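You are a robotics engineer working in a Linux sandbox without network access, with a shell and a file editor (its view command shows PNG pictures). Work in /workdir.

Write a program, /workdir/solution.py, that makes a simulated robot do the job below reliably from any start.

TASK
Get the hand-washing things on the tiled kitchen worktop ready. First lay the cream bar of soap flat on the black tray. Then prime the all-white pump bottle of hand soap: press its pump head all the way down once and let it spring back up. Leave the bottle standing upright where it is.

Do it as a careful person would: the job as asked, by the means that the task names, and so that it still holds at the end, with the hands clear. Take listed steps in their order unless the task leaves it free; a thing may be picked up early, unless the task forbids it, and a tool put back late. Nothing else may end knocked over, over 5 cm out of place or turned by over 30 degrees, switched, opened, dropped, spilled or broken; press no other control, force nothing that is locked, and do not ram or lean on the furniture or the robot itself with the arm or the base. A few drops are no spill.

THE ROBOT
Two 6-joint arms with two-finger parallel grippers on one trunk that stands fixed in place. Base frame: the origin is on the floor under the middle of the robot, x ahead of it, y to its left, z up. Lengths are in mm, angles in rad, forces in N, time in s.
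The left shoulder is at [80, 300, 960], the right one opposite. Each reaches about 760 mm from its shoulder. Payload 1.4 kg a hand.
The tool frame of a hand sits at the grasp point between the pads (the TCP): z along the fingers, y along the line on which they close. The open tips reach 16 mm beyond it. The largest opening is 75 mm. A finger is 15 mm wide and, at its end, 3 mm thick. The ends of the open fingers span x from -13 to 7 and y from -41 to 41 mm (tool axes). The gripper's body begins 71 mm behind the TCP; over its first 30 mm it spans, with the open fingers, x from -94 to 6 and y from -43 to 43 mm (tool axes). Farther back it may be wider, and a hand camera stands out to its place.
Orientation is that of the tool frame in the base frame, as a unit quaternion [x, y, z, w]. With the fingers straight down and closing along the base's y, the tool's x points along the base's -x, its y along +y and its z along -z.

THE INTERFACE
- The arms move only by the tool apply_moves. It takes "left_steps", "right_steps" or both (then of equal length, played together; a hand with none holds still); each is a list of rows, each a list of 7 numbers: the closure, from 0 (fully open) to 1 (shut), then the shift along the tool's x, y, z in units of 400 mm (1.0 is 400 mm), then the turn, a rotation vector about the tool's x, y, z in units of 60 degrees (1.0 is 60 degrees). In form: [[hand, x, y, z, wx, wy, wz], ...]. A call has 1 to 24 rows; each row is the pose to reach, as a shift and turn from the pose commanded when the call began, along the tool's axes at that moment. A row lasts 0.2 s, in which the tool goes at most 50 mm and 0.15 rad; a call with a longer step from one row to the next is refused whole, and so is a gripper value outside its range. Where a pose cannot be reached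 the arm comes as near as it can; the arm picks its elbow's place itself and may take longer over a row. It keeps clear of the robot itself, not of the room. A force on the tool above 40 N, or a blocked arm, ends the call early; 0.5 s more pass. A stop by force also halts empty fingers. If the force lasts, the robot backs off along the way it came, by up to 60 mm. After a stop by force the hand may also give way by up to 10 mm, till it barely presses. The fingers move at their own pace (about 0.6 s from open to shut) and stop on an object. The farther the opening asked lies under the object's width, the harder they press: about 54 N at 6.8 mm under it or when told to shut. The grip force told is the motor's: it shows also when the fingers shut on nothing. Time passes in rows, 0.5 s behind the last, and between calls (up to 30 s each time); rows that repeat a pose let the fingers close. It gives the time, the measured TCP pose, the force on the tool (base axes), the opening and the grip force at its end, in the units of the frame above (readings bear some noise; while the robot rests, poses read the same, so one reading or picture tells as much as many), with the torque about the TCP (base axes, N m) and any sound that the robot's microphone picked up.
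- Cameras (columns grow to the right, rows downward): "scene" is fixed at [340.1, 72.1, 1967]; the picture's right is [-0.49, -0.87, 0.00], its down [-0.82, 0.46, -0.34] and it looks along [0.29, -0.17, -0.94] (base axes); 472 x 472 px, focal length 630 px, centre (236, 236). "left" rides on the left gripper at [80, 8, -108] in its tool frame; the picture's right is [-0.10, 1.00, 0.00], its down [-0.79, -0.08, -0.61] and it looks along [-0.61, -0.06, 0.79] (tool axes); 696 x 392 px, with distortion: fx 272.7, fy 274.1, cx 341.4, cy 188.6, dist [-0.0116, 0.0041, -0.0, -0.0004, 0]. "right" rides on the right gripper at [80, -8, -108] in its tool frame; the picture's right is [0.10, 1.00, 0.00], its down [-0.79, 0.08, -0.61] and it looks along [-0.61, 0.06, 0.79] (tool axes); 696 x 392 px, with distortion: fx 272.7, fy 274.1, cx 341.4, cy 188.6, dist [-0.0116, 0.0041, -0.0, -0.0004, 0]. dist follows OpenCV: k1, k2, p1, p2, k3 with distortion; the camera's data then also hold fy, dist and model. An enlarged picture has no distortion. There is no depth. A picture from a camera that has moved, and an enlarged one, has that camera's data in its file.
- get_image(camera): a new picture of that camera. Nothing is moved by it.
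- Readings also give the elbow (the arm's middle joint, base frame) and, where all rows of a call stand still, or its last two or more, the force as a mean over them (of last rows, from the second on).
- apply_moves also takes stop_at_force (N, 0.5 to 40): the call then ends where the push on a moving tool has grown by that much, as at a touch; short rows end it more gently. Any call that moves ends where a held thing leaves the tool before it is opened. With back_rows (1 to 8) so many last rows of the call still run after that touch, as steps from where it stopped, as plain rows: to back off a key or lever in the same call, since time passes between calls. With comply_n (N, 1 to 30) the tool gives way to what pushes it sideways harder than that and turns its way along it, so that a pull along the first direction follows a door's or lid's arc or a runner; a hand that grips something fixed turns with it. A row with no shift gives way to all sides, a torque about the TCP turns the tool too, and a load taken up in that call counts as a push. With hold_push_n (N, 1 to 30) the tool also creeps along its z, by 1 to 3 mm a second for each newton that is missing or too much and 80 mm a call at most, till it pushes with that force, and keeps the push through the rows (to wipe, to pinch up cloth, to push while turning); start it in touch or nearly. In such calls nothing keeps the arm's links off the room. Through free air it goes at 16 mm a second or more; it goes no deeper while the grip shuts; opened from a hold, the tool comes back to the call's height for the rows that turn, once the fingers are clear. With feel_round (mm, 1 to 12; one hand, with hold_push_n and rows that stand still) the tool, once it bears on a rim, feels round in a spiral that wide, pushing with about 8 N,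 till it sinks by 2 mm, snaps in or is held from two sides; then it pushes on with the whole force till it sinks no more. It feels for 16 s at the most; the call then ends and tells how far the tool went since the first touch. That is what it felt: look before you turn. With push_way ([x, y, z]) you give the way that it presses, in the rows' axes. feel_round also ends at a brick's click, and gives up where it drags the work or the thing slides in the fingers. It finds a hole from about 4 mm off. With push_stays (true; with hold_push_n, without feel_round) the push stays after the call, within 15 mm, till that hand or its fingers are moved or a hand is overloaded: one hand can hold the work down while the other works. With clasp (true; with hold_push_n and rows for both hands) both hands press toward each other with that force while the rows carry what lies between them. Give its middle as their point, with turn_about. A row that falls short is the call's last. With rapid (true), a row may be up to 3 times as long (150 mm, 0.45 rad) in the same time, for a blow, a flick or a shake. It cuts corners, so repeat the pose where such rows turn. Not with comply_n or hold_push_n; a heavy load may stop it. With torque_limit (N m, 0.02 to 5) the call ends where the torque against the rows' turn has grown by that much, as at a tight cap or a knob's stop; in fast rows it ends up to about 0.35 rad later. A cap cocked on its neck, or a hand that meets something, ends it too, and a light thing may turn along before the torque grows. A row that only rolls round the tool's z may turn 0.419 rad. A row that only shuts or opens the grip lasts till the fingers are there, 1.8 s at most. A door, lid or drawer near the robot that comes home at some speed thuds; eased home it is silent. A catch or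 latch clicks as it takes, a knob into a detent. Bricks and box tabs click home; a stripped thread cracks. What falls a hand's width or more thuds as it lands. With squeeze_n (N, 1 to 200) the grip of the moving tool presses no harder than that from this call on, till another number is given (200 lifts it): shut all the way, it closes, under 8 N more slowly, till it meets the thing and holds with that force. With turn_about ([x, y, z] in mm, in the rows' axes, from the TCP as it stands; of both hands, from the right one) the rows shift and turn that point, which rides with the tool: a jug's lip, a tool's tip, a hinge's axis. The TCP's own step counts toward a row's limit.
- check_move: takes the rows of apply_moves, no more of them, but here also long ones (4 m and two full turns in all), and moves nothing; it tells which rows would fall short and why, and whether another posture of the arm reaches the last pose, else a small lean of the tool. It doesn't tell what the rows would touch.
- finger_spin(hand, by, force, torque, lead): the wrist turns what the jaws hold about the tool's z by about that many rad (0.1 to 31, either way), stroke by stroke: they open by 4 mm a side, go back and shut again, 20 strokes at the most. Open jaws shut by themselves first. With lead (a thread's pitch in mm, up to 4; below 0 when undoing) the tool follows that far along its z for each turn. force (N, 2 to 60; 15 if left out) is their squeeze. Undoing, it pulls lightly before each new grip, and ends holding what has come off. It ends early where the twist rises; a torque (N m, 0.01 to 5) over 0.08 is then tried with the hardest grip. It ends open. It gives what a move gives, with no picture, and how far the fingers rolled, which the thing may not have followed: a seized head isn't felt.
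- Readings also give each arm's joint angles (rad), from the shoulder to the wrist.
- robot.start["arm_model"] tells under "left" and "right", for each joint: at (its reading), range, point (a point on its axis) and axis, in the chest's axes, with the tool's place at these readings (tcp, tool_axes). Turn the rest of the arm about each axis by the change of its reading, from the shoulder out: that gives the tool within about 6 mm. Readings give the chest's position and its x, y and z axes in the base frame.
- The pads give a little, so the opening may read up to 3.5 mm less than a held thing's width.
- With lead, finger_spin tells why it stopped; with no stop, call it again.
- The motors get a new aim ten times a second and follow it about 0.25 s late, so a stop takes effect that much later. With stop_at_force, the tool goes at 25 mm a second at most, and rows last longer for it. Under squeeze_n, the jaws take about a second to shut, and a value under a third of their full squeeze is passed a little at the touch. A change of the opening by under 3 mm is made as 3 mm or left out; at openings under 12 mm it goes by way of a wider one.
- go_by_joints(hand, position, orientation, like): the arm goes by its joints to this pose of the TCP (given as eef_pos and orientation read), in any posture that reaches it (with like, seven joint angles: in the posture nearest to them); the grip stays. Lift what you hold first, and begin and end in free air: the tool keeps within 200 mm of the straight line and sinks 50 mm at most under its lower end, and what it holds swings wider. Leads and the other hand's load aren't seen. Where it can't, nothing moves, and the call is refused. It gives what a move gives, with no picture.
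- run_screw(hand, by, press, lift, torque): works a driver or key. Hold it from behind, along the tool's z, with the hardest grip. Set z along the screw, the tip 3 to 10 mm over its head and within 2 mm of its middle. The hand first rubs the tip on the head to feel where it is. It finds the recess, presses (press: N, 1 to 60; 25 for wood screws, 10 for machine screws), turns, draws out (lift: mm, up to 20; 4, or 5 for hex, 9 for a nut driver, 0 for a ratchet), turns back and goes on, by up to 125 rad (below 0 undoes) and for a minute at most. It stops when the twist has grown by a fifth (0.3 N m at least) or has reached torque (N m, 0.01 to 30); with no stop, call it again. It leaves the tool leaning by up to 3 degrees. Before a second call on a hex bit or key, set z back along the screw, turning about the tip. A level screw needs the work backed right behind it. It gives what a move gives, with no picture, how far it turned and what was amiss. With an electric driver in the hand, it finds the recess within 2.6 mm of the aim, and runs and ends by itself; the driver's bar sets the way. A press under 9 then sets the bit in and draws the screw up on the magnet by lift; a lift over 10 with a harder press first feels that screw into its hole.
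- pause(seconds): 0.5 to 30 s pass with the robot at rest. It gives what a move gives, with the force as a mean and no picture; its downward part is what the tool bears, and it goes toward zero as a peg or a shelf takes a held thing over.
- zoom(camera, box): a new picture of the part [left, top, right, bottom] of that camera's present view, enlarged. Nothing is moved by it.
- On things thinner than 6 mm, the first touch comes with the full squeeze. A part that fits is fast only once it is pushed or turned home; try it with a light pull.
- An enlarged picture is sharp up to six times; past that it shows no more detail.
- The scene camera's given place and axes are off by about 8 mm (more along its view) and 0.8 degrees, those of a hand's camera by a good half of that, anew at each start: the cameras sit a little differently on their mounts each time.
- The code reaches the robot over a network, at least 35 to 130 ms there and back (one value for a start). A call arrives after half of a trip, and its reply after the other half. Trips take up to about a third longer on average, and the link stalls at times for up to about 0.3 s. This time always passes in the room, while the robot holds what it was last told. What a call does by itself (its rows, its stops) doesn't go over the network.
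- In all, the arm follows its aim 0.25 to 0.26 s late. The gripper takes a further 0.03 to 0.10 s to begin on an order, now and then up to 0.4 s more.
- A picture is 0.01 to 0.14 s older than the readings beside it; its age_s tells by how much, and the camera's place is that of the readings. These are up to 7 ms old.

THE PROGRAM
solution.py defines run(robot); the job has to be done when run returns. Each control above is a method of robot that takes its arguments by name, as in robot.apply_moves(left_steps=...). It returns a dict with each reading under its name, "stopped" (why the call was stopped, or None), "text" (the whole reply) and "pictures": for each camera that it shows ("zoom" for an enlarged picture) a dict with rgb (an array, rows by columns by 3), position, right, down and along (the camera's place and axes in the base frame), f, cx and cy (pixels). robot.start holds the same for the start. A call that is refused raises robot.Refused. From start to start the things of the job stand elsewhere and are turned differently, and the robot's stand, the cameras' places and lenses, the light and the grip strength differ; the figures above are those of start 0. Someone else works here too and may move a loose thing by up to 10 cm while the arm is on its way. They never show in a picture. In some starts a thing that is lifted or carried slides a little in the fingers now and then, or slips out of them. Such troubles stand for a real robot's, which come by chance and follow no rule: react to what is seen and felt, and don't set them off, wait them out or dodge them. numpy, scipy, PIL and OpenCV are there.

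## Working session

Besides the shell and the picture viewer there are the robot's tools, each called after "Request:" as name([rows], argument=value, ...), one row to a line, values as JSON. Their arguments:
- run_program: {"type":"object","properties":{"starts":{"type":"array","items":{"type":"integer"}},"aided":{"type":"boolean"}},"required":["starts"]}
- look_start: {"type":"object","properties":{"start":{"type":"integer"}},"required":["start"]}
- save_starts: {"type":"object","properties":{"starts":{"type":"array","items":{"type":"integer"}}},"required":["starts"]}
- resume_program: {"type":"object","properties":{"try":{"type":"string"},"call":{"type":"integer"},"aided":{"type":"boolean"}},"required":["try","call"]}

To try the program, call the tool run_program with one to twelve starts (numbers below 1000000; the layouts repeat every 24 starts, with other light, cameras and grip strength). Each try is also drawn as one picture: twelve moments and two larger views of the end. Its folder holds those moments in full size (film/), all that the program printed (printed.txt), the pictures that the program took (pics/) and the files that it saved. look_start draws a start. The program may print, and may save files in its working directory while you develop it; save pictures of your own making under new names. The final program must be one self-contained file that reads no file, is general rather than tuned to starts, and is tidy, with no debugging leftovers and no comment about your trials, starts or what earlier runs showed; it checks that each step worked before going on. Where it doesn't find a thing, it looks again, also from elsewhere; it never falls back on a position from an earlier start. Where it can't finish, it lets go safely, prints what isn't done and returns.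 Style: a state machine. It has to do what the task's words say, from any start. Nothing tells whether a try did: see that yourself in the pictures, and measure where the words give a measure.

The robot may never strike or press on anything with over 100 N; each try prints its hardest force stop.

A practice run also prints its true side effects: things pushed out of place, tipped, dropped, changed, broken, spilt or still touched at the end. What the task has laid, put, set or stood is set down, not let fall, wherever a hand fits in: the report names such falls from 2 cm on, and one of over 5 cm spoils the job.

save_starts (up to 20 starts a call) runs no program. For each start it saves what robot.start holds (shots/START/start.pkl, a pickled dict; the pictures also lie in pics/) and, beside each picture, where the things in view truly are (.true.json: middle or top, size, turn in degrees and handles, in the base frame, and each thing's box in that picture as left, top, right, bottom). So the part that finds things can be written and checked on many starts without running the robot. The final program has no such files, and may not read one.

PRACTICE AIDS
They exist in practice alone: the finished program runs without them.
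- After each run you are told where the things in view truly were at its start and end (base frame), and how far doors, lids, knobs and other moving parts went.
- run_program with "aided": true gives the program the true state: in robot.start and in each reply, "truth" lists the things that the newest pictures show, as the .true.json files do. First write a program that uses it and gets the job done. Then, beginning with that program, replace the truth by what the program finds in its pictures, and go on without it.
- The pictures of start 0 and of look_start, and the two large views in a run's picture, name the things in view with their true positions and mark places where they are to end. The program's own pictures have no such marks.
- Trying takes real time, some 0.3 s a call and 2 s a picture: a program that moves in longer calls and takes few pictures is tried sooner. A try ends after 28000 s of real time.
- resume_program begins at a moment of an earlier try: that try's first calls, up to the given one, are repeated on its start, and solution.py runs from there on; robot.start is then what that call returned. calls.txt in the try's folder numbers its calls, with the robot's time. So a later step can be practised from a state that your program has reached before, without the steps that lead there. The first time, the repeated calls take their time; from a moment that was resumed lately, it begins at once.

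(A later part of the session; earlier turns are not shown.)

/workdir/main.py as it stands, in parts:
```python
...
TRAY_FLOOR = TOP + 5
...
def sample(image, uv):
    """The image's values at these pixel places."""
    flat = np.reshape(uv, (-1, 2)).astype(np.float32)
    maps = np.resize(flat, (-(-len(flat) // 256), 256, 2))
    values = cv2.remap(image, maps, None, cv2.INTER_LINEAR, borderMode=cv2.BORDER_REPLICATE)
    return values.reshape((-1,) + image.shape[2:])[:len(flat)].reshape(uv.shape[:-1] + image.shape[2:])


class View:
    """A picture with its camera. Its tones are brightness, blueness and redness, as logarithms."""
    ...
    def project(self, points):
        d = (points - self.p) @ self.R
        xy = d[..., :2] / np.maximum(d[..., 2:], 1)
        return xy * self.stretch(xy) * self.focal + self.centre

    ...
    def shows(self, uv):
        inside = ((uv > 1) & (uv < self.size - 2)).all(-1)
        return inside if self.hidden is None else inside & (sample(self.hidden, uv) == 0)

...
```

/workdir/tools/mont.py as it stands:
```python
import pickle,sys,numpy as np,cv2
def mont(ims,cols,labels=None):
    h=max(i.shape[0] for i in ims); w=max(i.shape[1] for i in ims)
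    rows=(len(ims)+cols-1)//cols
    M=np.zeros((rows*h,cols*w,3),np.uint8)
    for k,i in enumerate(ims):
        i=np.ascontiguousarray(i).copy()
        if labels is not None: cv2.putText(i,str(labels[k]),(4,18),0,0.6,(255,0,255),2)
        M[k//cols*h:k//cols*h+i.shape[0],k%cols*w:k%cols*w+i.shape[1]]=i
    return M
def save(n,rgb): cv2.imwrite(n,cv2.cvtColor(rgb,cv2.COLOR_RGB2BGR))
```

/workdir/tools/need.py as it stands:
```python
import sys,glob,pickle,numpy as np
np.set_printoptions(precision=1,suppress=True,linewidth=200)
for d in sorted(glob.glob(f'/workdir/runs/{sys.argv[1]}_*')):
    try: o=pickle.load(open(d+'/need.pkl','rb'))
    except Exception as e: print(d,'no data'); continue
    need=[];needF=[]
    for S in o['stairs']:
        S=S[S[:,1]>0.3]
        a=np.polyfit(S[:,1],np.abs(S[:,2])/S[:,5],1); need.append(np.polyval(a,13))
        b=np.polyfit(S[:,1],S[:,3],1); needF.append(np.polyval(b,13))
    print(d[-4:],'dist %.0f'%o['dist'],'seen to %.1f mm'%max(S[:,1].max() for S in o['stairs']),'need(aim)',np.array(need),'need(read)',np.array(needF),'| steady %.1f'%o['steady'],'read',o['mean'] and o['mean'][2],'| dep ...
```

Request:
run_program(starts=[7214,7215,7216,7217,7218,7219,7220,7221,7222,7223], aided=true)

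```text
start 7214: the program ran to its end; ended at 107 s after 87 calls; force stops 0; side effects: none; picture: runs/076_start7214/film.png
truly, at the start (base frame, mm): bar of soap middle [765.0, 109.0, 892.0], turned -111.0 degrees; tea tray top [699.0, -100.0, 885.0], turned -10.0 degrees; hand soap pump middle [740.0, -107.0, 1050.0], slid to -0.0 (shut 0.0, open 13.0); left burner knob middle [507.0, -430.0, 780.0], turned to 0.0 degrees (shut 0.0, open 150.0); rear burner knob middle [507.0, -430.0, 700.0], turned to 0.0 degrees (shut 0.0, open 150.0); lacquer tray middle [699.0, -100.0, 889.0], turned -10.0 degrees; chopstick drawer middle [702.0, -61.0, 767.0], slid to 0.0 (shut 0.0, open 400.0); hand soap bottle middle [748.0, -108.0, 957.0], turned -100.0 degrees; right sink cupboard door middle [523.0, 448.0, 505.0], turned to 0.0 degrees (shut 0.0, open 100.0); fish grill drawer middle [602.0, -655.0, 704.0], slid to 0.0 (shut 0.0, open 320.0)
truly, at the end (base frame, mm): bar of soap middle [765.0, 109.0, 892.0], turned -111.0 degrees; tea tray top [699.0, -100.0, 885.0], turned -10.0 degrees; hand soap pump middle [740.0, -107.0, 1050.0], slid to -0.0 (shut 0.0, open 13.0); hand soap bottle middle [748.0, -108.0, 957.0], turned -100.0 degrees; lacquer tray middle [699.0, -100.0, 889.0], turned -10.0 degrees; chopstick drawer middle [702.0, -61.0, 767.0], slid to 0.0 (shut 0.0, open 400.0); kettle plug middle [1161.0, -50.0, 985.0], turned -90.0 degrees; kettle cord middle [1195.0, -86.0, 1067.0]
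truly, parts that move: hand soap pump slides from 0 (shut) to 13 (open) mm: -0 at the start, -0 to 5.8 on the way, -0 at the end; left burner knob turns from 0 (shut) to 150 (open) degrees: 0 at the start, 0 to 0 on the way, 0 at the end; rear burner knob turns from 0 (shut) to 150 (open) degrees: 0 at the start, 0 to 0 on the way, 0 at the end; chopstick drawer slides from 0 (shut) to 400 (open) mm: 0 at the start, 0 to 0 on the way, 0 at the end; right sink cupboard door turns from 0 (shut) to 100 (open) degrees: 0 at the start, 0 to 0 on the way, 0 at the end; fish grill drawer slides from 0 (shut) to 320 (open) mm: 0 at the start, 0 to 0 on the way, 0 at the end

start 7215: the program ran to its end; ended at 107 s after 91 calls; force stops 0; side effects: none; picture: runs/076_start7215/film.png
truly, at the start (base frame, mm): bar of soap middle [587.0, 75.0, 892.0], turned 114.0 degrees; tea tray top [742.0, -166.0, 885.0], turned 110.0 degrees; hand soap pump middle [728.0, -127.0, 1050.0], slid to -0.0 (shut 0.0, open 13.0); left burner knob middle [507.0, -480.0, 780.0], turned to -0.0 degrees (shut 0.0, open 150.0); rear burner knob middle [507.0, -480.0, 700.0], turned to -0.0 degrees (shut 0.0, open 150.0); lacquer tray middle [742.0, -166.0, 889.0], turned 110.0 degrees; chopstick drawer middle [702.0, -111.0, 767.0], slid to 0.0 (shut 0.0, open 400.0); hand soap bottle middle [725.0, -119.0, 957.0], turned 20.0 degrees; right sink cupboard door middle [523.0, 398.0, 505.0], turned to 0.0 degrees (shut 0.0, open 100.0)
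truly, at the end (base frame, mm): bar of soap middle [587.0, 75.0, 892.0], turned 114.0 degrees; tea tray top [742.0, -166.0, 885.0], turned 110.0 degrees; hand soap pump middle [728.0, -127.0, 1050.0], slid to -0.0 (shut 0.0, open 13.0); hand soap bottle middle [725.0, -119.0, 957.0], turned 20.0 degrees; lacquer tray middle [742.0, -166.0, 889.0], turned 110.0 degrees; chopstick drawer middle [702.0, -111.0, 767.0], slid to 0.0 (shut 0.0, open 400.0)
truly, parts that move: hand soap pump slides from 0 (shut) to 13 (open) mm: -0 at the start, -0 to 5.8 on the way, -0 at the end; left burner knob turns from 0 (shut) to 150 (open) degrees: -0 at the start, -0 to -0 on the way, -0 at the end; rear burner knob turns from 0 (shut) to 150 (open) degrees: -0 at the start, -0 to -0 on the way, -0 at the end; chopstick drawer slides from 0 (shut) to 400 (open) mm: 0 at the start, 0 to 0 on the way, 0 at the end; right sink cupboard door turns from 0 (shut) to 100 (open) degrees: 0 at the start, 0 to 0 on the way, 0 at the end

start 7216: the program ran to its end; ended at 120 s after 98 calls; force stops 0; side effects: none; picture: runs/076_start7216/film.png
truly, at the start (base frame, mm): bar of soap middle [623.0, 64.0, 892.0], turned 139.0 degrees; hand soap pump middle [741.0, -199.0, 1050.0], slid to -0.0 (shut 0.0, open 13.0); left burner knob middle [507.0, -430.0, 780.0], turned to -0.0 degrees (shut 0.0, open 150.0); rear burner knob middle [507.0, -430.0, 700.0], turned to 0.0 degrees (shut 0.0, open 150.0); lacquer tray middle [739.0, -241.0, 889.0], turned 87.0 degrees; hand soap bottle middle [742.0, -191.0, 957.0], turned -3.0 degrees; chopstick drawer middle [702.0, -61.0, 767.0], slid to 0.0 (shut 0.0, open 400.0); right sink cupboard door middle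 [523.0, 448.0, 505.0], turned to 0.0 degrees (shut 0.0, open 100.0); fish grill drawer middle [602.0, -655.0, 704.0], slid to 0.0 (shut 0.0, open 320.0)
truly, at the end (base frame, mm): bar of soap middle [623.0, 64.0, 892.0], turned 139.0 degrees; hand soap pump middle [741.0, -199.0, 1050.0], slid to -0.0 (shut 0.0, open 13.0); hand soap bottle middle [741.0, -191.0, 957.0], turned -3.0 degrees; lacquer tray middle [739.0, -241.0, 889.0], turned 87.0 degrees; chopstick drawer middle [702.0, -61.0, 767.0], slid to 0.0 (shut 0.0, open 400.0); kettle plug middle [1161.0, -50.0, 985.0], turned -90.0 degrees
truly, parts that move: hand soap pump slides from 0 (shut) to 13 (open) mm: -0 at the start, -0 to 5.6 on the way, -0 at the end; left burner knob turns from 0 (shut) to 150 (open) degrees: -0 at the start, -0 to -0 on the way, -0 at the end; rear burner knob turns from 0 (shut) to 150 (open) degrees: 0 at the start, 0 to 0 on the way, 0 at the end; chopstick drawer slides from 0 (shut) to 400 (open) mm: 0 at the start, 0 to 0 on the way, 0 at the end; right sink cupboard door turns from 0 (shut) to 100 (open) degrees: 0 at the start, 0 to 0 on the way, 0 at the end; fish grill drawer slides from 0 (shut) to 320 (open) mm: 0 at the start, 0 to 0 on the way, 0 at the end

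start 7217: the program ran to its end; ended at 108 s after 88 calls; force stops 0; side effects: none; picture: runs/076_start7217/film.png
truly, at the start (base frame, mm): bar of soap middle [576.0, 88.0, 892.0], turned 91.0 degrees; tea tray top [783.0, -122.0, 885.0], turned -117.0 degrees; hand soap pump middle [764.0, -159.0, 1050.0], slid to -0.0 (shut 0.0, open 13.0); left burner knob middle [507.0, -480.0, 780.0], turned to 0.0 degrees (shut 0.0, open 150.0); rear burner knob middle [507.0, -480.0, 700.0], turned to -0.0 degrees (shut 0.0, open 150.0); chopstick drawer middle [702.0, -111.0, 767.0], slid to 0.0 (shut 0.0, open 400.0); hand soap bottle middle [760.0, -166.0, 957.0], turned 153.0 degrees; right sink cupboard door middle [523.0, 398.0, 505.0], turned to 0.0 degrees (shut 0.0, open 100.0); lacquer tray middle [783.0, -122.0, 889.0], turned -117.0 degrees
truly, at the end (base frame, mm): bar of soap middle [546.0, 47.0, 892.0], turned 90.0 degrees; tea tray top [783.0, -122.0, 885.0], turned -117.0 degrees; hand soap pump middle [764.0, -159.0, 1050.0], slid to -0.0 (shut 0.0, open 13.0); hand soap bottle middle [761.0, -166.0, 957.0], turned 152.0 degrees; lacquer tray middle [783.0, -122.0, 889.0], turned -117.0 degrees; chopstick drawer middle [702.0, -111.0, 767.0], slid to 0.0 (shut 0.0, open 400.0); kettle plug middle [1161.0, -100.0, 985.0], turned -90.0 degrees; kettle cord middle [1195.0, -136.0, 1067.0]
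truly, parts that move: hand soap pump slides from 0 (shut) to 13 (open) mm: -0 at the start, -0 to 2.6 on the way, -0 at the end; left burner knob turns from 0 (shut) to 150 (open) degrees: 0 at the start, 0 to 0 on the way, 0 at the end; rear burner knob turns from 0 (shut) to 150 (open) degrees: -0 at the start, -0 to -0 on the way, -0 at the end; chopstick drawer slides from 0 (shut) to 400 (open) mm: 0 at the start, 0 to 0 on the way, 0 at the end; right sink cupboard door turns from 0 (shut) to 100 (open) degrees: 0 at the start, 0 to 0 on the way, 0 at the end

start 7218: the program ran to its end; ended at 120 s after 102 calls; force stops 0; side effects: none; picture: runs/076_start7218/film.png
truly, at the start (base frame, mm): bar of soap middle [627.0, -74.0, 892.0], turned -48.0 degrees; tea tray top [653.0, -277.0, 886.0], turned -177.0 degrees; hand soap pump middle [612.0, -279.0, 1051.0], slid to -0.0 (shut 0.0, open 13.0); left burner knob middle [507.0, -430.0, 780.0], turned to 0.0 degrees (shut 0.0, open 150.0); hand soap bottle middle [603.0, -280.0, 958.0], turned 93.0 degrees; rear burner knob middle [507.0, -430.0, 700.0], turned to -0.0 degrees (shut 0.0, open 150.0); lacquer tray middle [653.0, -277.0, 890.0], turned -177.0 degrees; chopstick drawer middle [702.0, -61.0, 767.0], slid to 0.0 (shut 0.0, open 400.0); right sink cupboard door middle [523.0, 448.0, 505.0], turned to 0.0 degrees (shut 0.0, open 100.0); fish grill drawer middle [602.0, -655.0, 704.0], slid to 0.0 (shut 0.0, open 320.0)
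truly, at the end (base frame, mm): bar of soap middle [627.0, -74.0, 892.0], turned -48.0 degrees; tea tray top [653.0, -277.0, 886.0], turned -177.0 degrees; hand soap pump middle [612.0, -279.0, 1051.0], slid to -0.0 (shut 0.0, open 13.0); hand soap bottle middle [603.0, -280.0, 958.0], turned 93.0 degrees; lacquer tray middle [653.0, -277.0, 890.0], turned -177.0 degrees; left burner knob middle [507.0, -430.0, 780.0], turned to 0.0 degrees (shut 0.0, open 150.0); chopstick drawer middle [702.0, -61.0, 767.0], slid to 0.0 (shut 0.0, open 400.0); rear burner knob middle [507.0, -430.0, 700.0], turned to -0.0 degrees (shut 0.0, open 150.0)
truly, parts that move: hand soap pump slides from 0 (shut) to 13 (open) mm: -0 at the start, -0 to 5.2 on the way, -0 at the end; left burner knob turns from 0 (shut) to 150 (open) degrees: 0 at the start, 0 to 0 on the way, 0 at the end; rear burner knob turns from 0 (shut) to 150 (open) degrees: -0 at the start, -0 to -0 on the way, -0 at the end; chopstick drawer slides from 0 (shut) to 400 (open) mm: 0 at the start, 0 to 0 on the way, 0 at the end; right sink cupboard door turns from 0 (shut) to 100 (open) degrees: 0 at the start, 0 to 0 on the way, 0 at the end; fish grill drawer slides from 0 (shut) to 320 (open) mm: 0 at the start, 0 to 0 on the way, 0 at the end

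start 7219: the program ran to its end; ended at 116 s after 101 calls; force stops 0; side effects: none; picture: runs/076_start7219/film.png
truly, at the start (base frame, mm): bar of soap middle [681.0, 184.0, 894.0], turned -147.0 degrees; tea tray top [659.0, -89.0, 886.0], turned 153.0 degrees; hand soap pump middle [622.0, -70.0, 1051.0], slid to -0.0 (shut 0.0, open 13.0); left burner knob middle [507.0, -430.0, 780.0], turned to 0.0 degrees (shut 0.0, open 150.0); rear burner knob middle [507.0, -430.0, 700.0], turned to -0.0 degrees (shut 0.0, open 150.0); hand soap bottle middle [615.0, -67.0, 958.0], turned 63.0 degrees; lacquer tray middle [659.0, -89.0, 890.0], turned 153.0 degrees; chopstick drawer middle [702.0, -61.0, 767.0], slid to 0.0 (shut 0.0, open 400.0); right sink cupboard door middle [523.0, 448.0, 505.0], turned to 0.0 degrees (shut 0.0, open 100.0); fish grill drawer middle [602.0, -655.0, 704.0], slid to 0.0 (shut 0.0, open 320.0)
truly, at the end (base frame, mm): bar of soap middle [681.0, 184.0, 894.0], turned -147.0 degrees; tea tray top [659.0, -89.0, 886.0], turned 153.0 degrees; hand soap pump middle [622.0, -70.0, 1051.0], slid to -0.0 (shut 0.0, open 13.0); hand soap bottle middle [614.0, -67.0, 958.0], turned 64.0 degrees; lacquer tray middle [659.0, -89.0, 890.0], turned 153.0 degrees; chopstick drawer middle [702.0, -61.0, 767.0], slid to 0.0 (shut 0.0, open 400.0)
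truly, parts that move: hand soap pump slides from 0 (shut) to 13 (open) mm: -0 at the start, -0 to 5.3 on the way, -0 at the end; left burner knob turns from 0 (shut) to 150 (open) degrees: 0 at the start, 0 to 0 on the way, 0 at the end; rear burner knob turns from 0 (shut) to 150 (open) degrees: -0 at the start, -0 to -0 on the way, -0 at the end; chopstick drawer slides from 0 (shut) to 400 (open) mm: 0 at the start, 0 to 0 on the way, 0 at the end; right sink cupboard door turns from 0 (shut) to 100 (open) degrees: 0 at the start, 0 to 0 on the way, 0 at the end; fish grill drawer slides from 0 (shut) to 320 (open) mm: 0 at the start, 0 to 0 on the way, 0 at the end

start 7220: the program ran to its end; ended at 118 s after 90 calls; force stops 0; side effects: none; picture: runs/076_start7220/film.png
truly, at the start (base frame, mm): bar of soap middle [691.0, 161.0, 892.0], turned 72.0 degrees; tea tray top [709.0, -28.0, 885.0], turned 12.0 degrees; hand soap pump middle [750.0, -19.0, 1050.0], slid to -0.0 (shut 0.0, open 13.0); left burner knob middle [507.0, -430.0, 780.0], turned to 0.0 degrees (shut 0.0, open 150.0); rear burner knob middle [507.0, -430.0, 700.0], turned to 0.0 degrees (shut 0.0, open 150.0); chopstick drawer middle [702.0, -61.0, 767.0], slid to 0.0 (shut 0.0, open 400.0); lacquer tray middle [709.0, -28.0, 889.0], turned 12.0 degrees; right sink cupboard door middle [523.0, 448.0, 505.0], turned to 0.0 degrees (shut 0.0, open 100.0)
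truly, at the end (base frame, mm): bar of soap middle [691.0, 161.0, 892.0], turned 72.0 degrees; tea tray top [709.0, -28.0, 885.0], turned 12.0 degrees; hand soap pump middle [751.0, -20.0, 1050.0], slid to -0.0 (shut 0.0, open 13.0); hand soap bottle middle [759.0, -18.0, 957.0], turned -77.0 degrees; lacquer tray middle [709.0, -28.0, 889.0], turned 12.0 degrees; chopstick drawer middle [702.0, -61.0, 767.0], slid to 0.0 (shut 0.0, open 400.0); kettle cord middle [1195.0, -86.0, 1067.0]
truly, parts that move: hand soap pump slides from 0 (shut) to 13 (open) mm: -0 at the start, -0 to 2.9 on the way, -0 at the end; left burner knob turns from 0 (shut) to 150 (open) degrees: 0 at the start, 0 to 0 on the way, 0 at the end; rear burner knob turns from 0 (shut) to 150 (open) degrees: 0 at the start, 0 to 0 on the way, 0 at the end; chopstick drawer slides from 0 (shut) to 400 (open) mm: 0 at the start, 0 to 0 on the way, 0 at the end; right sink cupboard door turns from 0 (shut) to 100 (open) degrees: 0 at the start, 0 to 0 on the way, 0 at the end

start 7221: the program ran to its end; ended at 120 s after 103 calls; force stops 0; side effects: none; picture: runs/076_start7221/film.png
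truly, at the start (base frame, mm): bar of soap middle [626.0, 120.0, 892.0], turned -63.0 degrees; tea tray top [633.0, -220.0, 886.0], turned -155.0 degrees; hand soap pump middle [596.0, -238.0, 1051.0], slid to -0.0 (shut 0.0, open 13.0); left burner knob middle [507.0, -430.0, 780.0], turned to -0.0 degrees (shut 0.0, open 150.0); hand soap bottle middle [588.0, -241.0, 958.0], turned 115.0 degrees; lacquer tray middle [633.0, -220.0, 890.0], turned -155.0 degrees; rear burner knob middle [507.0, -430.0, 700.0], turned to -0.0 degrees (shut 0.0, open 150.0); chopstick drawer middle [702.0, -61.0, 767.0], slid to 0.0 (shut 0.0, open 400.0); right sink cupboard door middle [523.0, 448.0, 505.0], turned to 0.0 degrees (shut 0.0, open 100.0); fish grill drawer middle [602.0, -655.0, 704.0], slid to 0.0 (shut 0.0, open 320.0)
truly, at the end (base frame, mm): bar of soap middle [594.0, 59.0, 892.0], turned -63.0 degrees; tea tray top [633.0, -220.0, 886.0], turned -155.0 degrees; hand soap pump middle [595.0, -238.0, 1051.0], slid to -0.0 (shut 0.0, open 13.0); hand soap bottle middle [588.0, -242.0, 958.0], turned 115.0 degrees; lacquer tray middle [633.0, -220.0, 890.0], turned -155.0 degrees; left burner knob middle [507.0, -430.0, 780.0], turned to -0.0 degrees (shut 0.0, open 150.0); chopstick drawer middle [702.0, -61.0, 767.0], slid to 0.0 (shut 0.0, open 400.0); rear burner knob middle [507.0, -430.0, 700.0], turned to -0.0 degrees (shut 0.0, open 150.0)
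truly, parts that move: hand soap pump slides from 0 (shut) to 13 (open) mm: -0 at the start, -0 to 5.9 on the way, -0 at the end; left burner knob turns from 0 (shut) to 150 (open) degrees: -0 at the start, -0 to -0 on the way, -0 at the end; rear burner knob turns from 0 (shut) to 150 (open) degrees: -0 at the start, -0 to -0 on the way, -0 at the end; chopstick drawer slides from 0 (shut) to 400 (open) mm: 0 at the start, 0 to 0 on the way, 0 at the end; right sink cupboard door turns from 0 (shut) to 100 (open) degrees: 0 at the start, 0 to 0 on the way, 0 at the end; fish grill drawer slides from 0 (shut) to 320 (open) mm: 0 at the start, 0 to 0 on the way, 0 at the end

start 7222: the program ran to its end; ended at 123 s after 90 calls; force stops 0; side effects: none; picture: runs/076_start7222/film.png
truly, at the start (base frame, mm): bar of soap middle [688.0, 101.0, 892.0], turned -12.0 degrees; tea tray top [794.0, -136.0, 885.0], turned -77.0 degrees; hand soap pump middle [804.0, -177.0, 1050.0], slid to -0.0 (shut 0.0, open 13.0); left burner knob middle [507.0, -480.0, 780.0], turned to -0.0 degrees (shut 0.0, open 150.0); rear burner knob middle [507.0, -480.0, 700.0], turned to -0.0 degrees (shut 0.0, open 150.0); chopstick drawer middle [702.0, -111.0, 767.0], slid to 0.0 (shut 0.0, open 400.0); right sink cupboard door middle [523.0, 398.0, 505.0], turned to 0.0 degrees (shut 0.0, open 100.0); lacquer tray middle [794.0, -136.0, 889.0], turned -77.0 degrees; hand soap bottle middle [806.0, -185.0, 957.0], turned -166.0 degrees
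truly, at the end (base frame, mm): bar of soap middle [688.0, 101.0, 892.0], turned -12.0 degrees; tea tray top [794.0, -136.0, 885.0], turned -76.0 degrees; hand soap pump middle [804.0, -177.0, 1050.0], slid to -0.0 (shut 0.0, open 13.0); hand soap bottle middle [806.0, -185.0, 957.0], turned -166.0 degrees; lacquer tray middle [794.0, -136.0, 889.0], turned -76.0 degrees; chopstick drawer middle [702.0, -111.0, 767.0], slid to 0.0 (shut 0.0, open 400.0)
truly, parts that move: hand soap pump slides from 0 (shut) to 13 (open) mm: -0 at the start, -0 to 4.1 on the way, -0 at the end; left burner knob turns from 0 (shut) to 150 (open) degrees: -0 at the start, -0 to -0 on the way, -0 at the end; rear burner knob turns from 0 (shut) to 150 (open) degrees: -0 at the start, -0 to -0 on the way, -0 at the end; chopstick drawer slides from 0 (shut) to 400 (open) mm: 0 at the start, 0 to 0 on the way, 0 at the end; right sink cupboard door turns from 0 (shut) to 100 (open) degrees: 0 at the start, 0 to 0 on the way, 0 at the end

start 7223: the program ran to its end; ended at 118 s after 96 calls; force stops 0; side effects: none; picture: runs/076_start7223/film.png
truly, at the start (base frame, mm): bar of soap middle [635.0, 108.0, 892.0], turned -119.0 degrees; tea tray top [670.0, -145.0, 886.0], turned 8.0 degrees; hand soap pump middle [712.0, -139.0, 1051.0], slid to -0.0 (shut 0.0, open 13.0); left burner knob middle [507.0, -430.0, 780.0], turned to 0.0 degrees (shut 0.0, open 150.0); rear burner knob middle [507.0, -430.0, 700.0], turned to -0.0 degrees (shut 0.0, open 150.0); lacquer tray middle [670.0, -145.0, 890.0], turned 8.0 degrees; hand soap bottle middle [720.0, -138.0, 957.0], turned -82.0 degrees; chopstick drawer middle [702.0, -61.0, 767.0], slid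 to 0.0 (shut 0.0, open 400.0); right sink cupboard door middle [523.0, 448.0, 505.0], turned to 0.0 degrees (shut 0.0, open 100.0); fish grill drawer middle [602.0, -655.0, 704.0], slid to 0.0 (shut 0.0, open 320.0)
truly, at the end (base frame, mm): bar of soap middle [635.0, 108.0, 892.0], turned -119.0 degrees; tea tray top [670.0, -145.0, 886.0], turned 8.0 degrees; hand soap pump middle [712.0, -139.0, 1051.0], slid to -0.0 (shut 0.0, open 13.0); hand soap bottle middle [720.0, -138.0, 957.0], turned -82.0 degrees; lacquer tray middle [670.0, -145.0, 890.0], turned 8.0 degrees; chopstick drawer middle [702.0, -61.0, 767.0], slid to 0.0 (shut 0.0, open 400.0); kettle plug middle [1161.0, -50.0, 985.0], turned -90.0 degrees
truly, parts that move: hand soap pump slides from 0 (shut) to 13 (open) mm: -0 at the start, -0 to 6 on the way, -0 at the end; left burner knob turns from 0 (shut) to 150 (open) degrees: 0 at the start, 0 to 0 on the way, 0 at the end; rear burner knob turns from 0 (shut) to 150 (open) degrees: -0 at the start, -0 to -0 on the way, -0 at the end; chopstick drawer slides from 0 (shut) to 400 (open) mm: 0 at the start, 0 to 0 on the way, 0 at the end; right sink cupboard door turns from 0 (shut) to 100 (open) degrees: 0 at the start, 0 to 0 on the way, 0 at the end; fish grill drawer slides from 0 (shut) to 320 (open) mm: 0 at the start, 0 to 0 on the way, 0 at the end
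```

```bash
cd /workdir; cp solution_v2.py solution.py; md5sum solution.py; python3 tools/need.py 076 | sed 's/| depth by latch [-0-9.]*//'
```

```text
7c22c6066818f6d8aa8a8798de2fadb5  solution.py
7214 dist 750 seen to 5.8 mm need(aim) [16.4 15.4] need(read) [13.9 17.9] | steady 20.5 read 18.52  row 13 
7215 dist 727 seen to 5.8 mm need(aim) [19.4 19.1] need(read) [17.3 17.8] | steady 21.5 read 20.19  row 13 
7216 dist 705 seen to 5.6 mm need(aim) [19.9 17.5] need(read) [20.1 16.4] | steady 21.0 read 20.06  row 13 
7217 dist 749 seen to 2.6 mm need(aim) [20.7 19.7] need(read) [13.8 26.1] | steady 18.5 read 18.44  row 13 
7218 dist 567 seen to 5.2 mm need(aim) [21.9 22.3] need(read) [21.1 20.8] | steady 25.0 read 21.25  row 13 
7219 dist 627 seen to 5.3 mm need(aim) [18.2 18.5] need(read) [21.1 20.9] | steady 23.1 read 21.52  row 13 
7220 dist 765 seen to 2.9 mm need(aim) [13.6 17.4] need(read) [26.1 19.6] | steady 17.0 read 15.85  row 13 
7221 dist 555 seen to 5.9 mm need(aim) [17.7 17. ] need(read) [17.  16.7] | steady 23.7 read 21.56  row 13 
7222 dist 795 seen to 4.1 mm need(aim) [16.6 18.3] need(read) [19.1 20.4] | steady 17.2 read 17.11  row 13 
7223 dist 692 seen to 6.0 mm need(aim) [16.8 16.3] need(read) [18.4 12.9] | steady 21.6 read 19.75  row 13 
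```

View /workdir/runs/075_start7222/film.png

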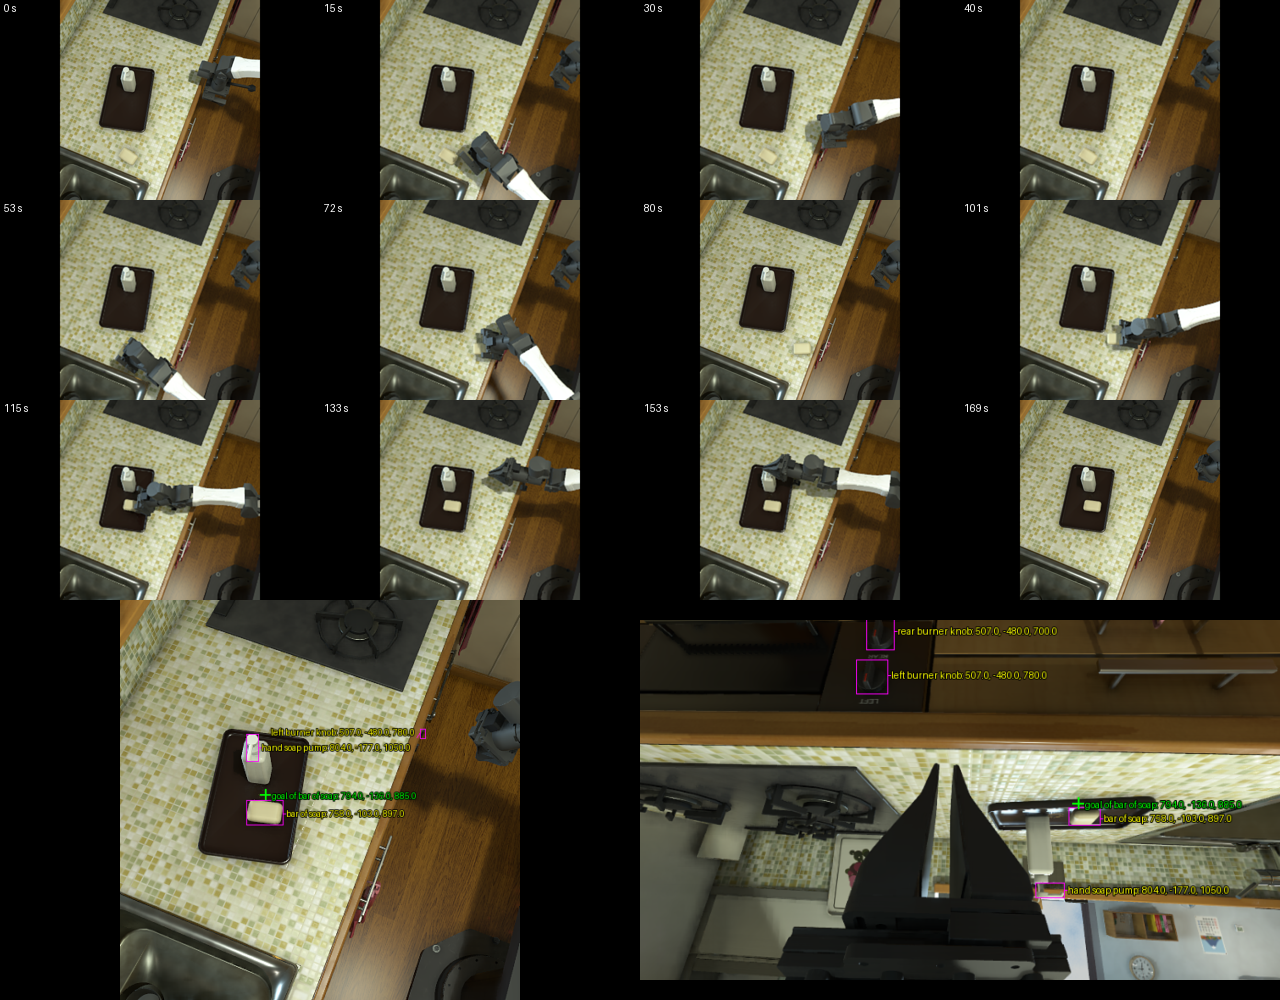

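View /workdir/runs/075_start7220/film.png

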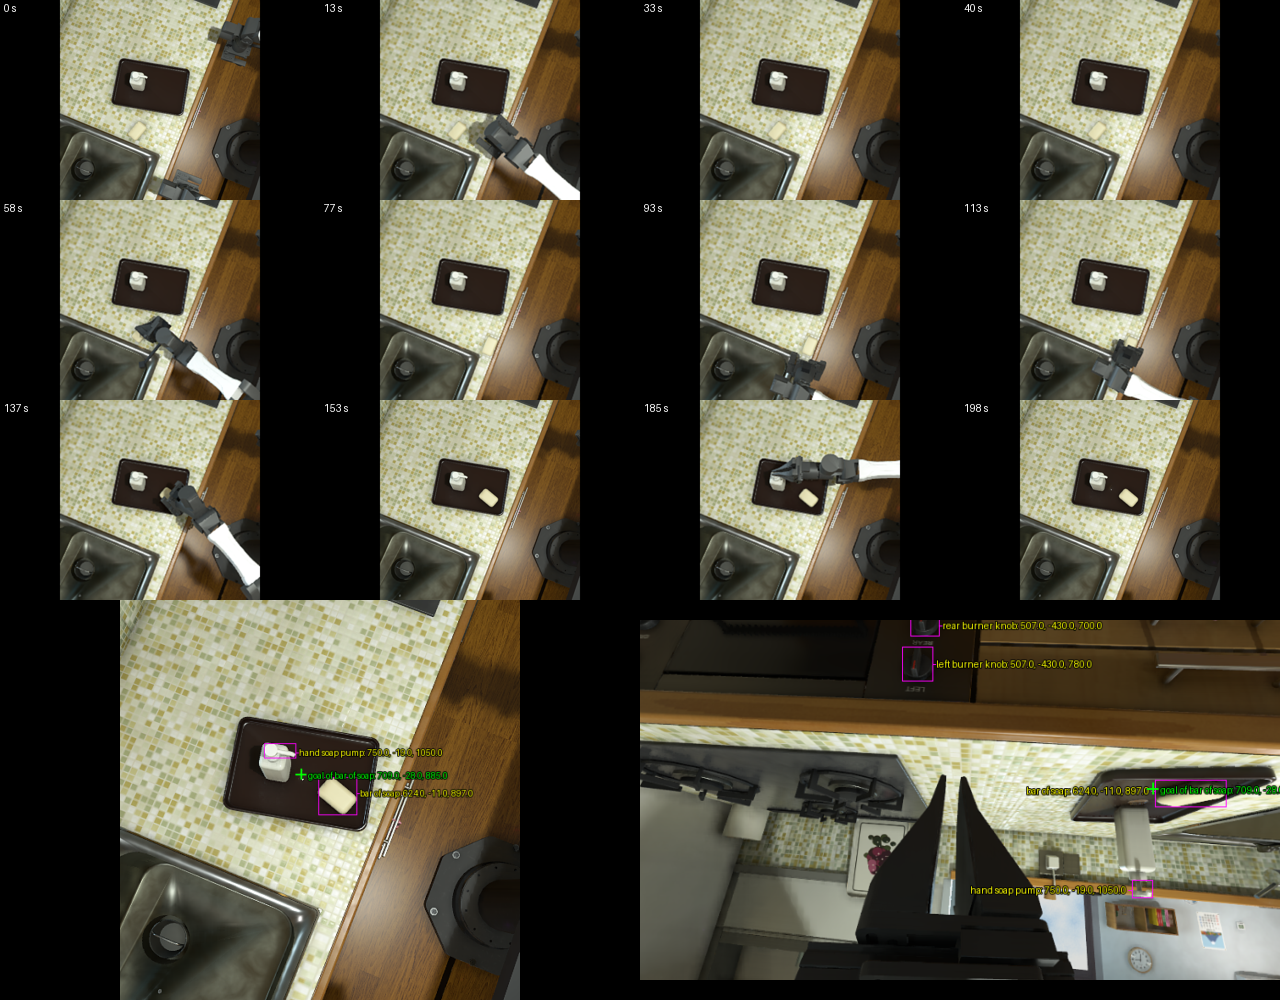

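```bash
cd /workdir; md5sum solution.py solution_v2.py; ls runs/075_start7220/pics | tail -32 | tr '\n' ' '; echo; ls runs/075_start7220/film | tr '\n' ' '; echo; tail -42 runs/075_start7220/calls.txt | tr '\n' ';'; python3 - <<'E'
import json,glob
f=sorted(glob.glob('/workdir/runs/075_start7220/pics/*.json'))[-1]; print(f,open(f).read()[:600])
E
```

```text
7c22c6066818f6d8aa8a8798de2fadb5  solution.py
7c22c6066818f6d8aa8a8798de2fadb5  solution_v2.py
144_zoom.json 144_zoom.png 145_zoom.json 145_zoom.png 148_zoom.json 148_zoom.png 151_zoom.json 151_zoom.png 153_right.json 153_right.png 155_right.json 155_right.png 159_right.json 159_right.png 161_right.json 161_right.png 169_scene.json 169_scene.png 170_zoom.json 170_zoom.png 171_zoom.json 171_zoom.png 172_zoom.json 172_zoom.png 173_zoom.json 173_zoom.png 174_zoom.json 174_zoom.png 175_zoom.json 175_zoom.png 176_zoom.json 176_zoom.png 
00_0s.png 01_13s.png 02_33s.png 03_40s.png 04_58s.png 05_77s.png 06_93s.png 07_113s.png 08_137s.png 09_153s.png 10_185s.png 11_198s.png 
111 140.5 s get_image;112 140.7 s zoom;113 143.6 s apply_moves;114 145.8 s apply_moves;115 148.4 s apply_moves;116 152.5 s apply_moves;117 153.3 s go_by_joints;118 153.5 s get_image;119 154.1 s zoom;120 154.2 s zoom;121 154.5 s zoom;122 154.8 s zoom;123 155.1 s zoom;124 155.3 s zoom;125 155.7 s zoom;126 157.8 s apply_moves;127 161.3 s apply_moves;128 161.4 s zoom;129 163.4 s apply_moves;130 163.4 s zoom;131 165.6 s apply_moves;132 165.7 s get_image;133 170.4 s apply_moves;134 170.5 s get_image;135 172.7 s apply_moves;136 175.1 s apply_moves;137 175.2 s get_image;138 180.7 s apply_moves;139 180.8 s get_image;140 184.5 s apply_moves;141 189.9 s apply_moves;142 190.7 s apply_moves;143 194.8 s apply_moves;144 195.7 s go_by_joints;145 195.8 s get_image;146 196.5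 s zoom;147 196.6 s zoom;148 197.1 s zoom;149 197.4 s zoom;150 197.6 s zoom;151 197.9 s zoom;152 198.3 s zoom;/workdir/runs/075_start7220/pics/176_zoom.json {"position": [589.1, 163.5, 1992.7], "right": [-0.927, -0.3751, 0.0], "down": [-0.3708, 0.9164, -0.1509], "along": [0.0566, -0.1399, -0.9886], "f": 3287.3, "cx": 136.4, "cy": 261.9, "age_s": 0.02}
```

```bash
cd /workdir; cat > /tmp/v.py <<'E'
import sys; sys.path.insert(0,'/workdir/tools')
from mont import *
import glob
d='/workdir/runs/075_start7220/pics/'
fs=['144_zoom','145_zoom','170_zoom','171_zoom','172_zoom','176_zoom']
ims=[cv2.imread(d+f+'.png')[...,::-1] for f in fs]; print([i.shape for i in ims])
save('/workdir/view/speck.png',mont(ims,3,fs))
E
python3 /tmp/v.py
```

```text
[(472, 472, 3), (472, 472, 3), (472, 472, 3), (472, 472, 3), (472, 472, 3), (472, 472, 3)]
```

View /workdir/view/speck.png

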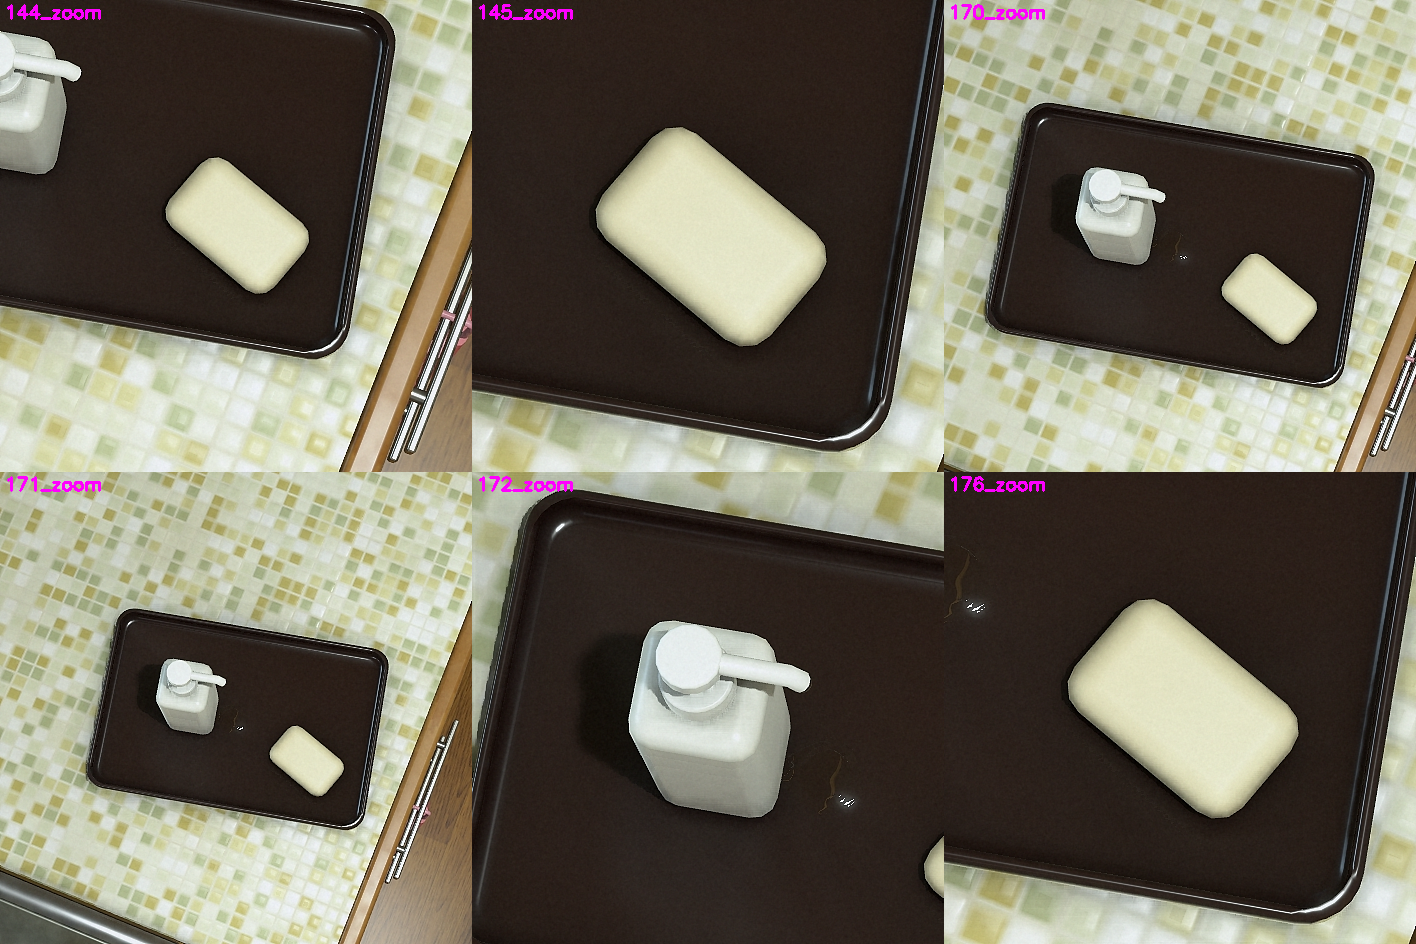

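```bash
cd /workdir; cat > tools/puddle.py <<'E'
import sys,json,glob; sys.path[:0]=['/workdir','/workdir/tools']
from main import *; from mont import *
def load(f):
    p=json.load(open(f[:-4]+'.json')); p['rgb']=cv2.imread(f)[...,::-1].copy(); return p
def plan(p,c,half=70,step=0.4):
    v=View(p); a=np.arange(-half,half,step); x,y=np.meshgrid(a,a,indexing='ij')
    uv=v.project(np.dstack([c[0]-x,c[1]-y,np.full(x.shape,TRAY_FLOOR)]))
    return sample(p['rgb'].astype(np.float32),uv)*v.shows(uv)[...,None]
def stretch(im):
    m=np.median(im[im.sum(-1)>0].reshape(-1,3),0); return np.clip(110+(im-m)*7,0,255).astype(np.uint8)
B={14:(748,-108,-100),15:(725,-119,20),16:(741,-191,-3),17:(760,-167,152),18:(603,-280,93),19:(614,-67,63),20:(758,-18,102),21:(588,-241,115),22:(806,-185,-166),23:(720,-138,-82),12:(665,-131,24),13:(637,-121,90)}
P={14:(740,-107),15:(728,-127),16:(741,-199),17:(764,-159),18:(612,-279),19:(622,-70),20:(750,-19),21:(596,-238),22:(804,-177),23:(712,-139),12:(669,-139),13:(645,-121)}
def spot(k):
    b=np.array(B[k][:2],float); d=P[k]-b; return b+50*d/np.linalg.norm(d)
if __name__=='__main__':
    ims=[];lab=[]
    for d in sorted(glob.glob(f'/workdir/runs/{sys.argv[1]}_*')):
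        k=int(d.split('start')[1])%24
        if k not in B: continue
        fs=sorted(glob.glob(d+'/pics/*.png')); last=max(i for i,f in enumerate(fs) if 'scene' in f); c=spot(k)
        ps=[load(f) for f in fs[last+1:]]
        ok=[p for p in ps if View(p).shows(View(p).project(np.array([[c[0]+a,c[1]+b,TRAY_FLOOR] for a in(-35,35) for b in(-35,35)]))).all()]
        ims.append(stretch(plan(max(ok,key=lambda p:p['f']),c))); lab.append(d[-4:])
    save('/workdir/view/puddle.png',mont(ims,4,lab))
E
python3 tools/puddle.py 075
```

```text
(no output)
```

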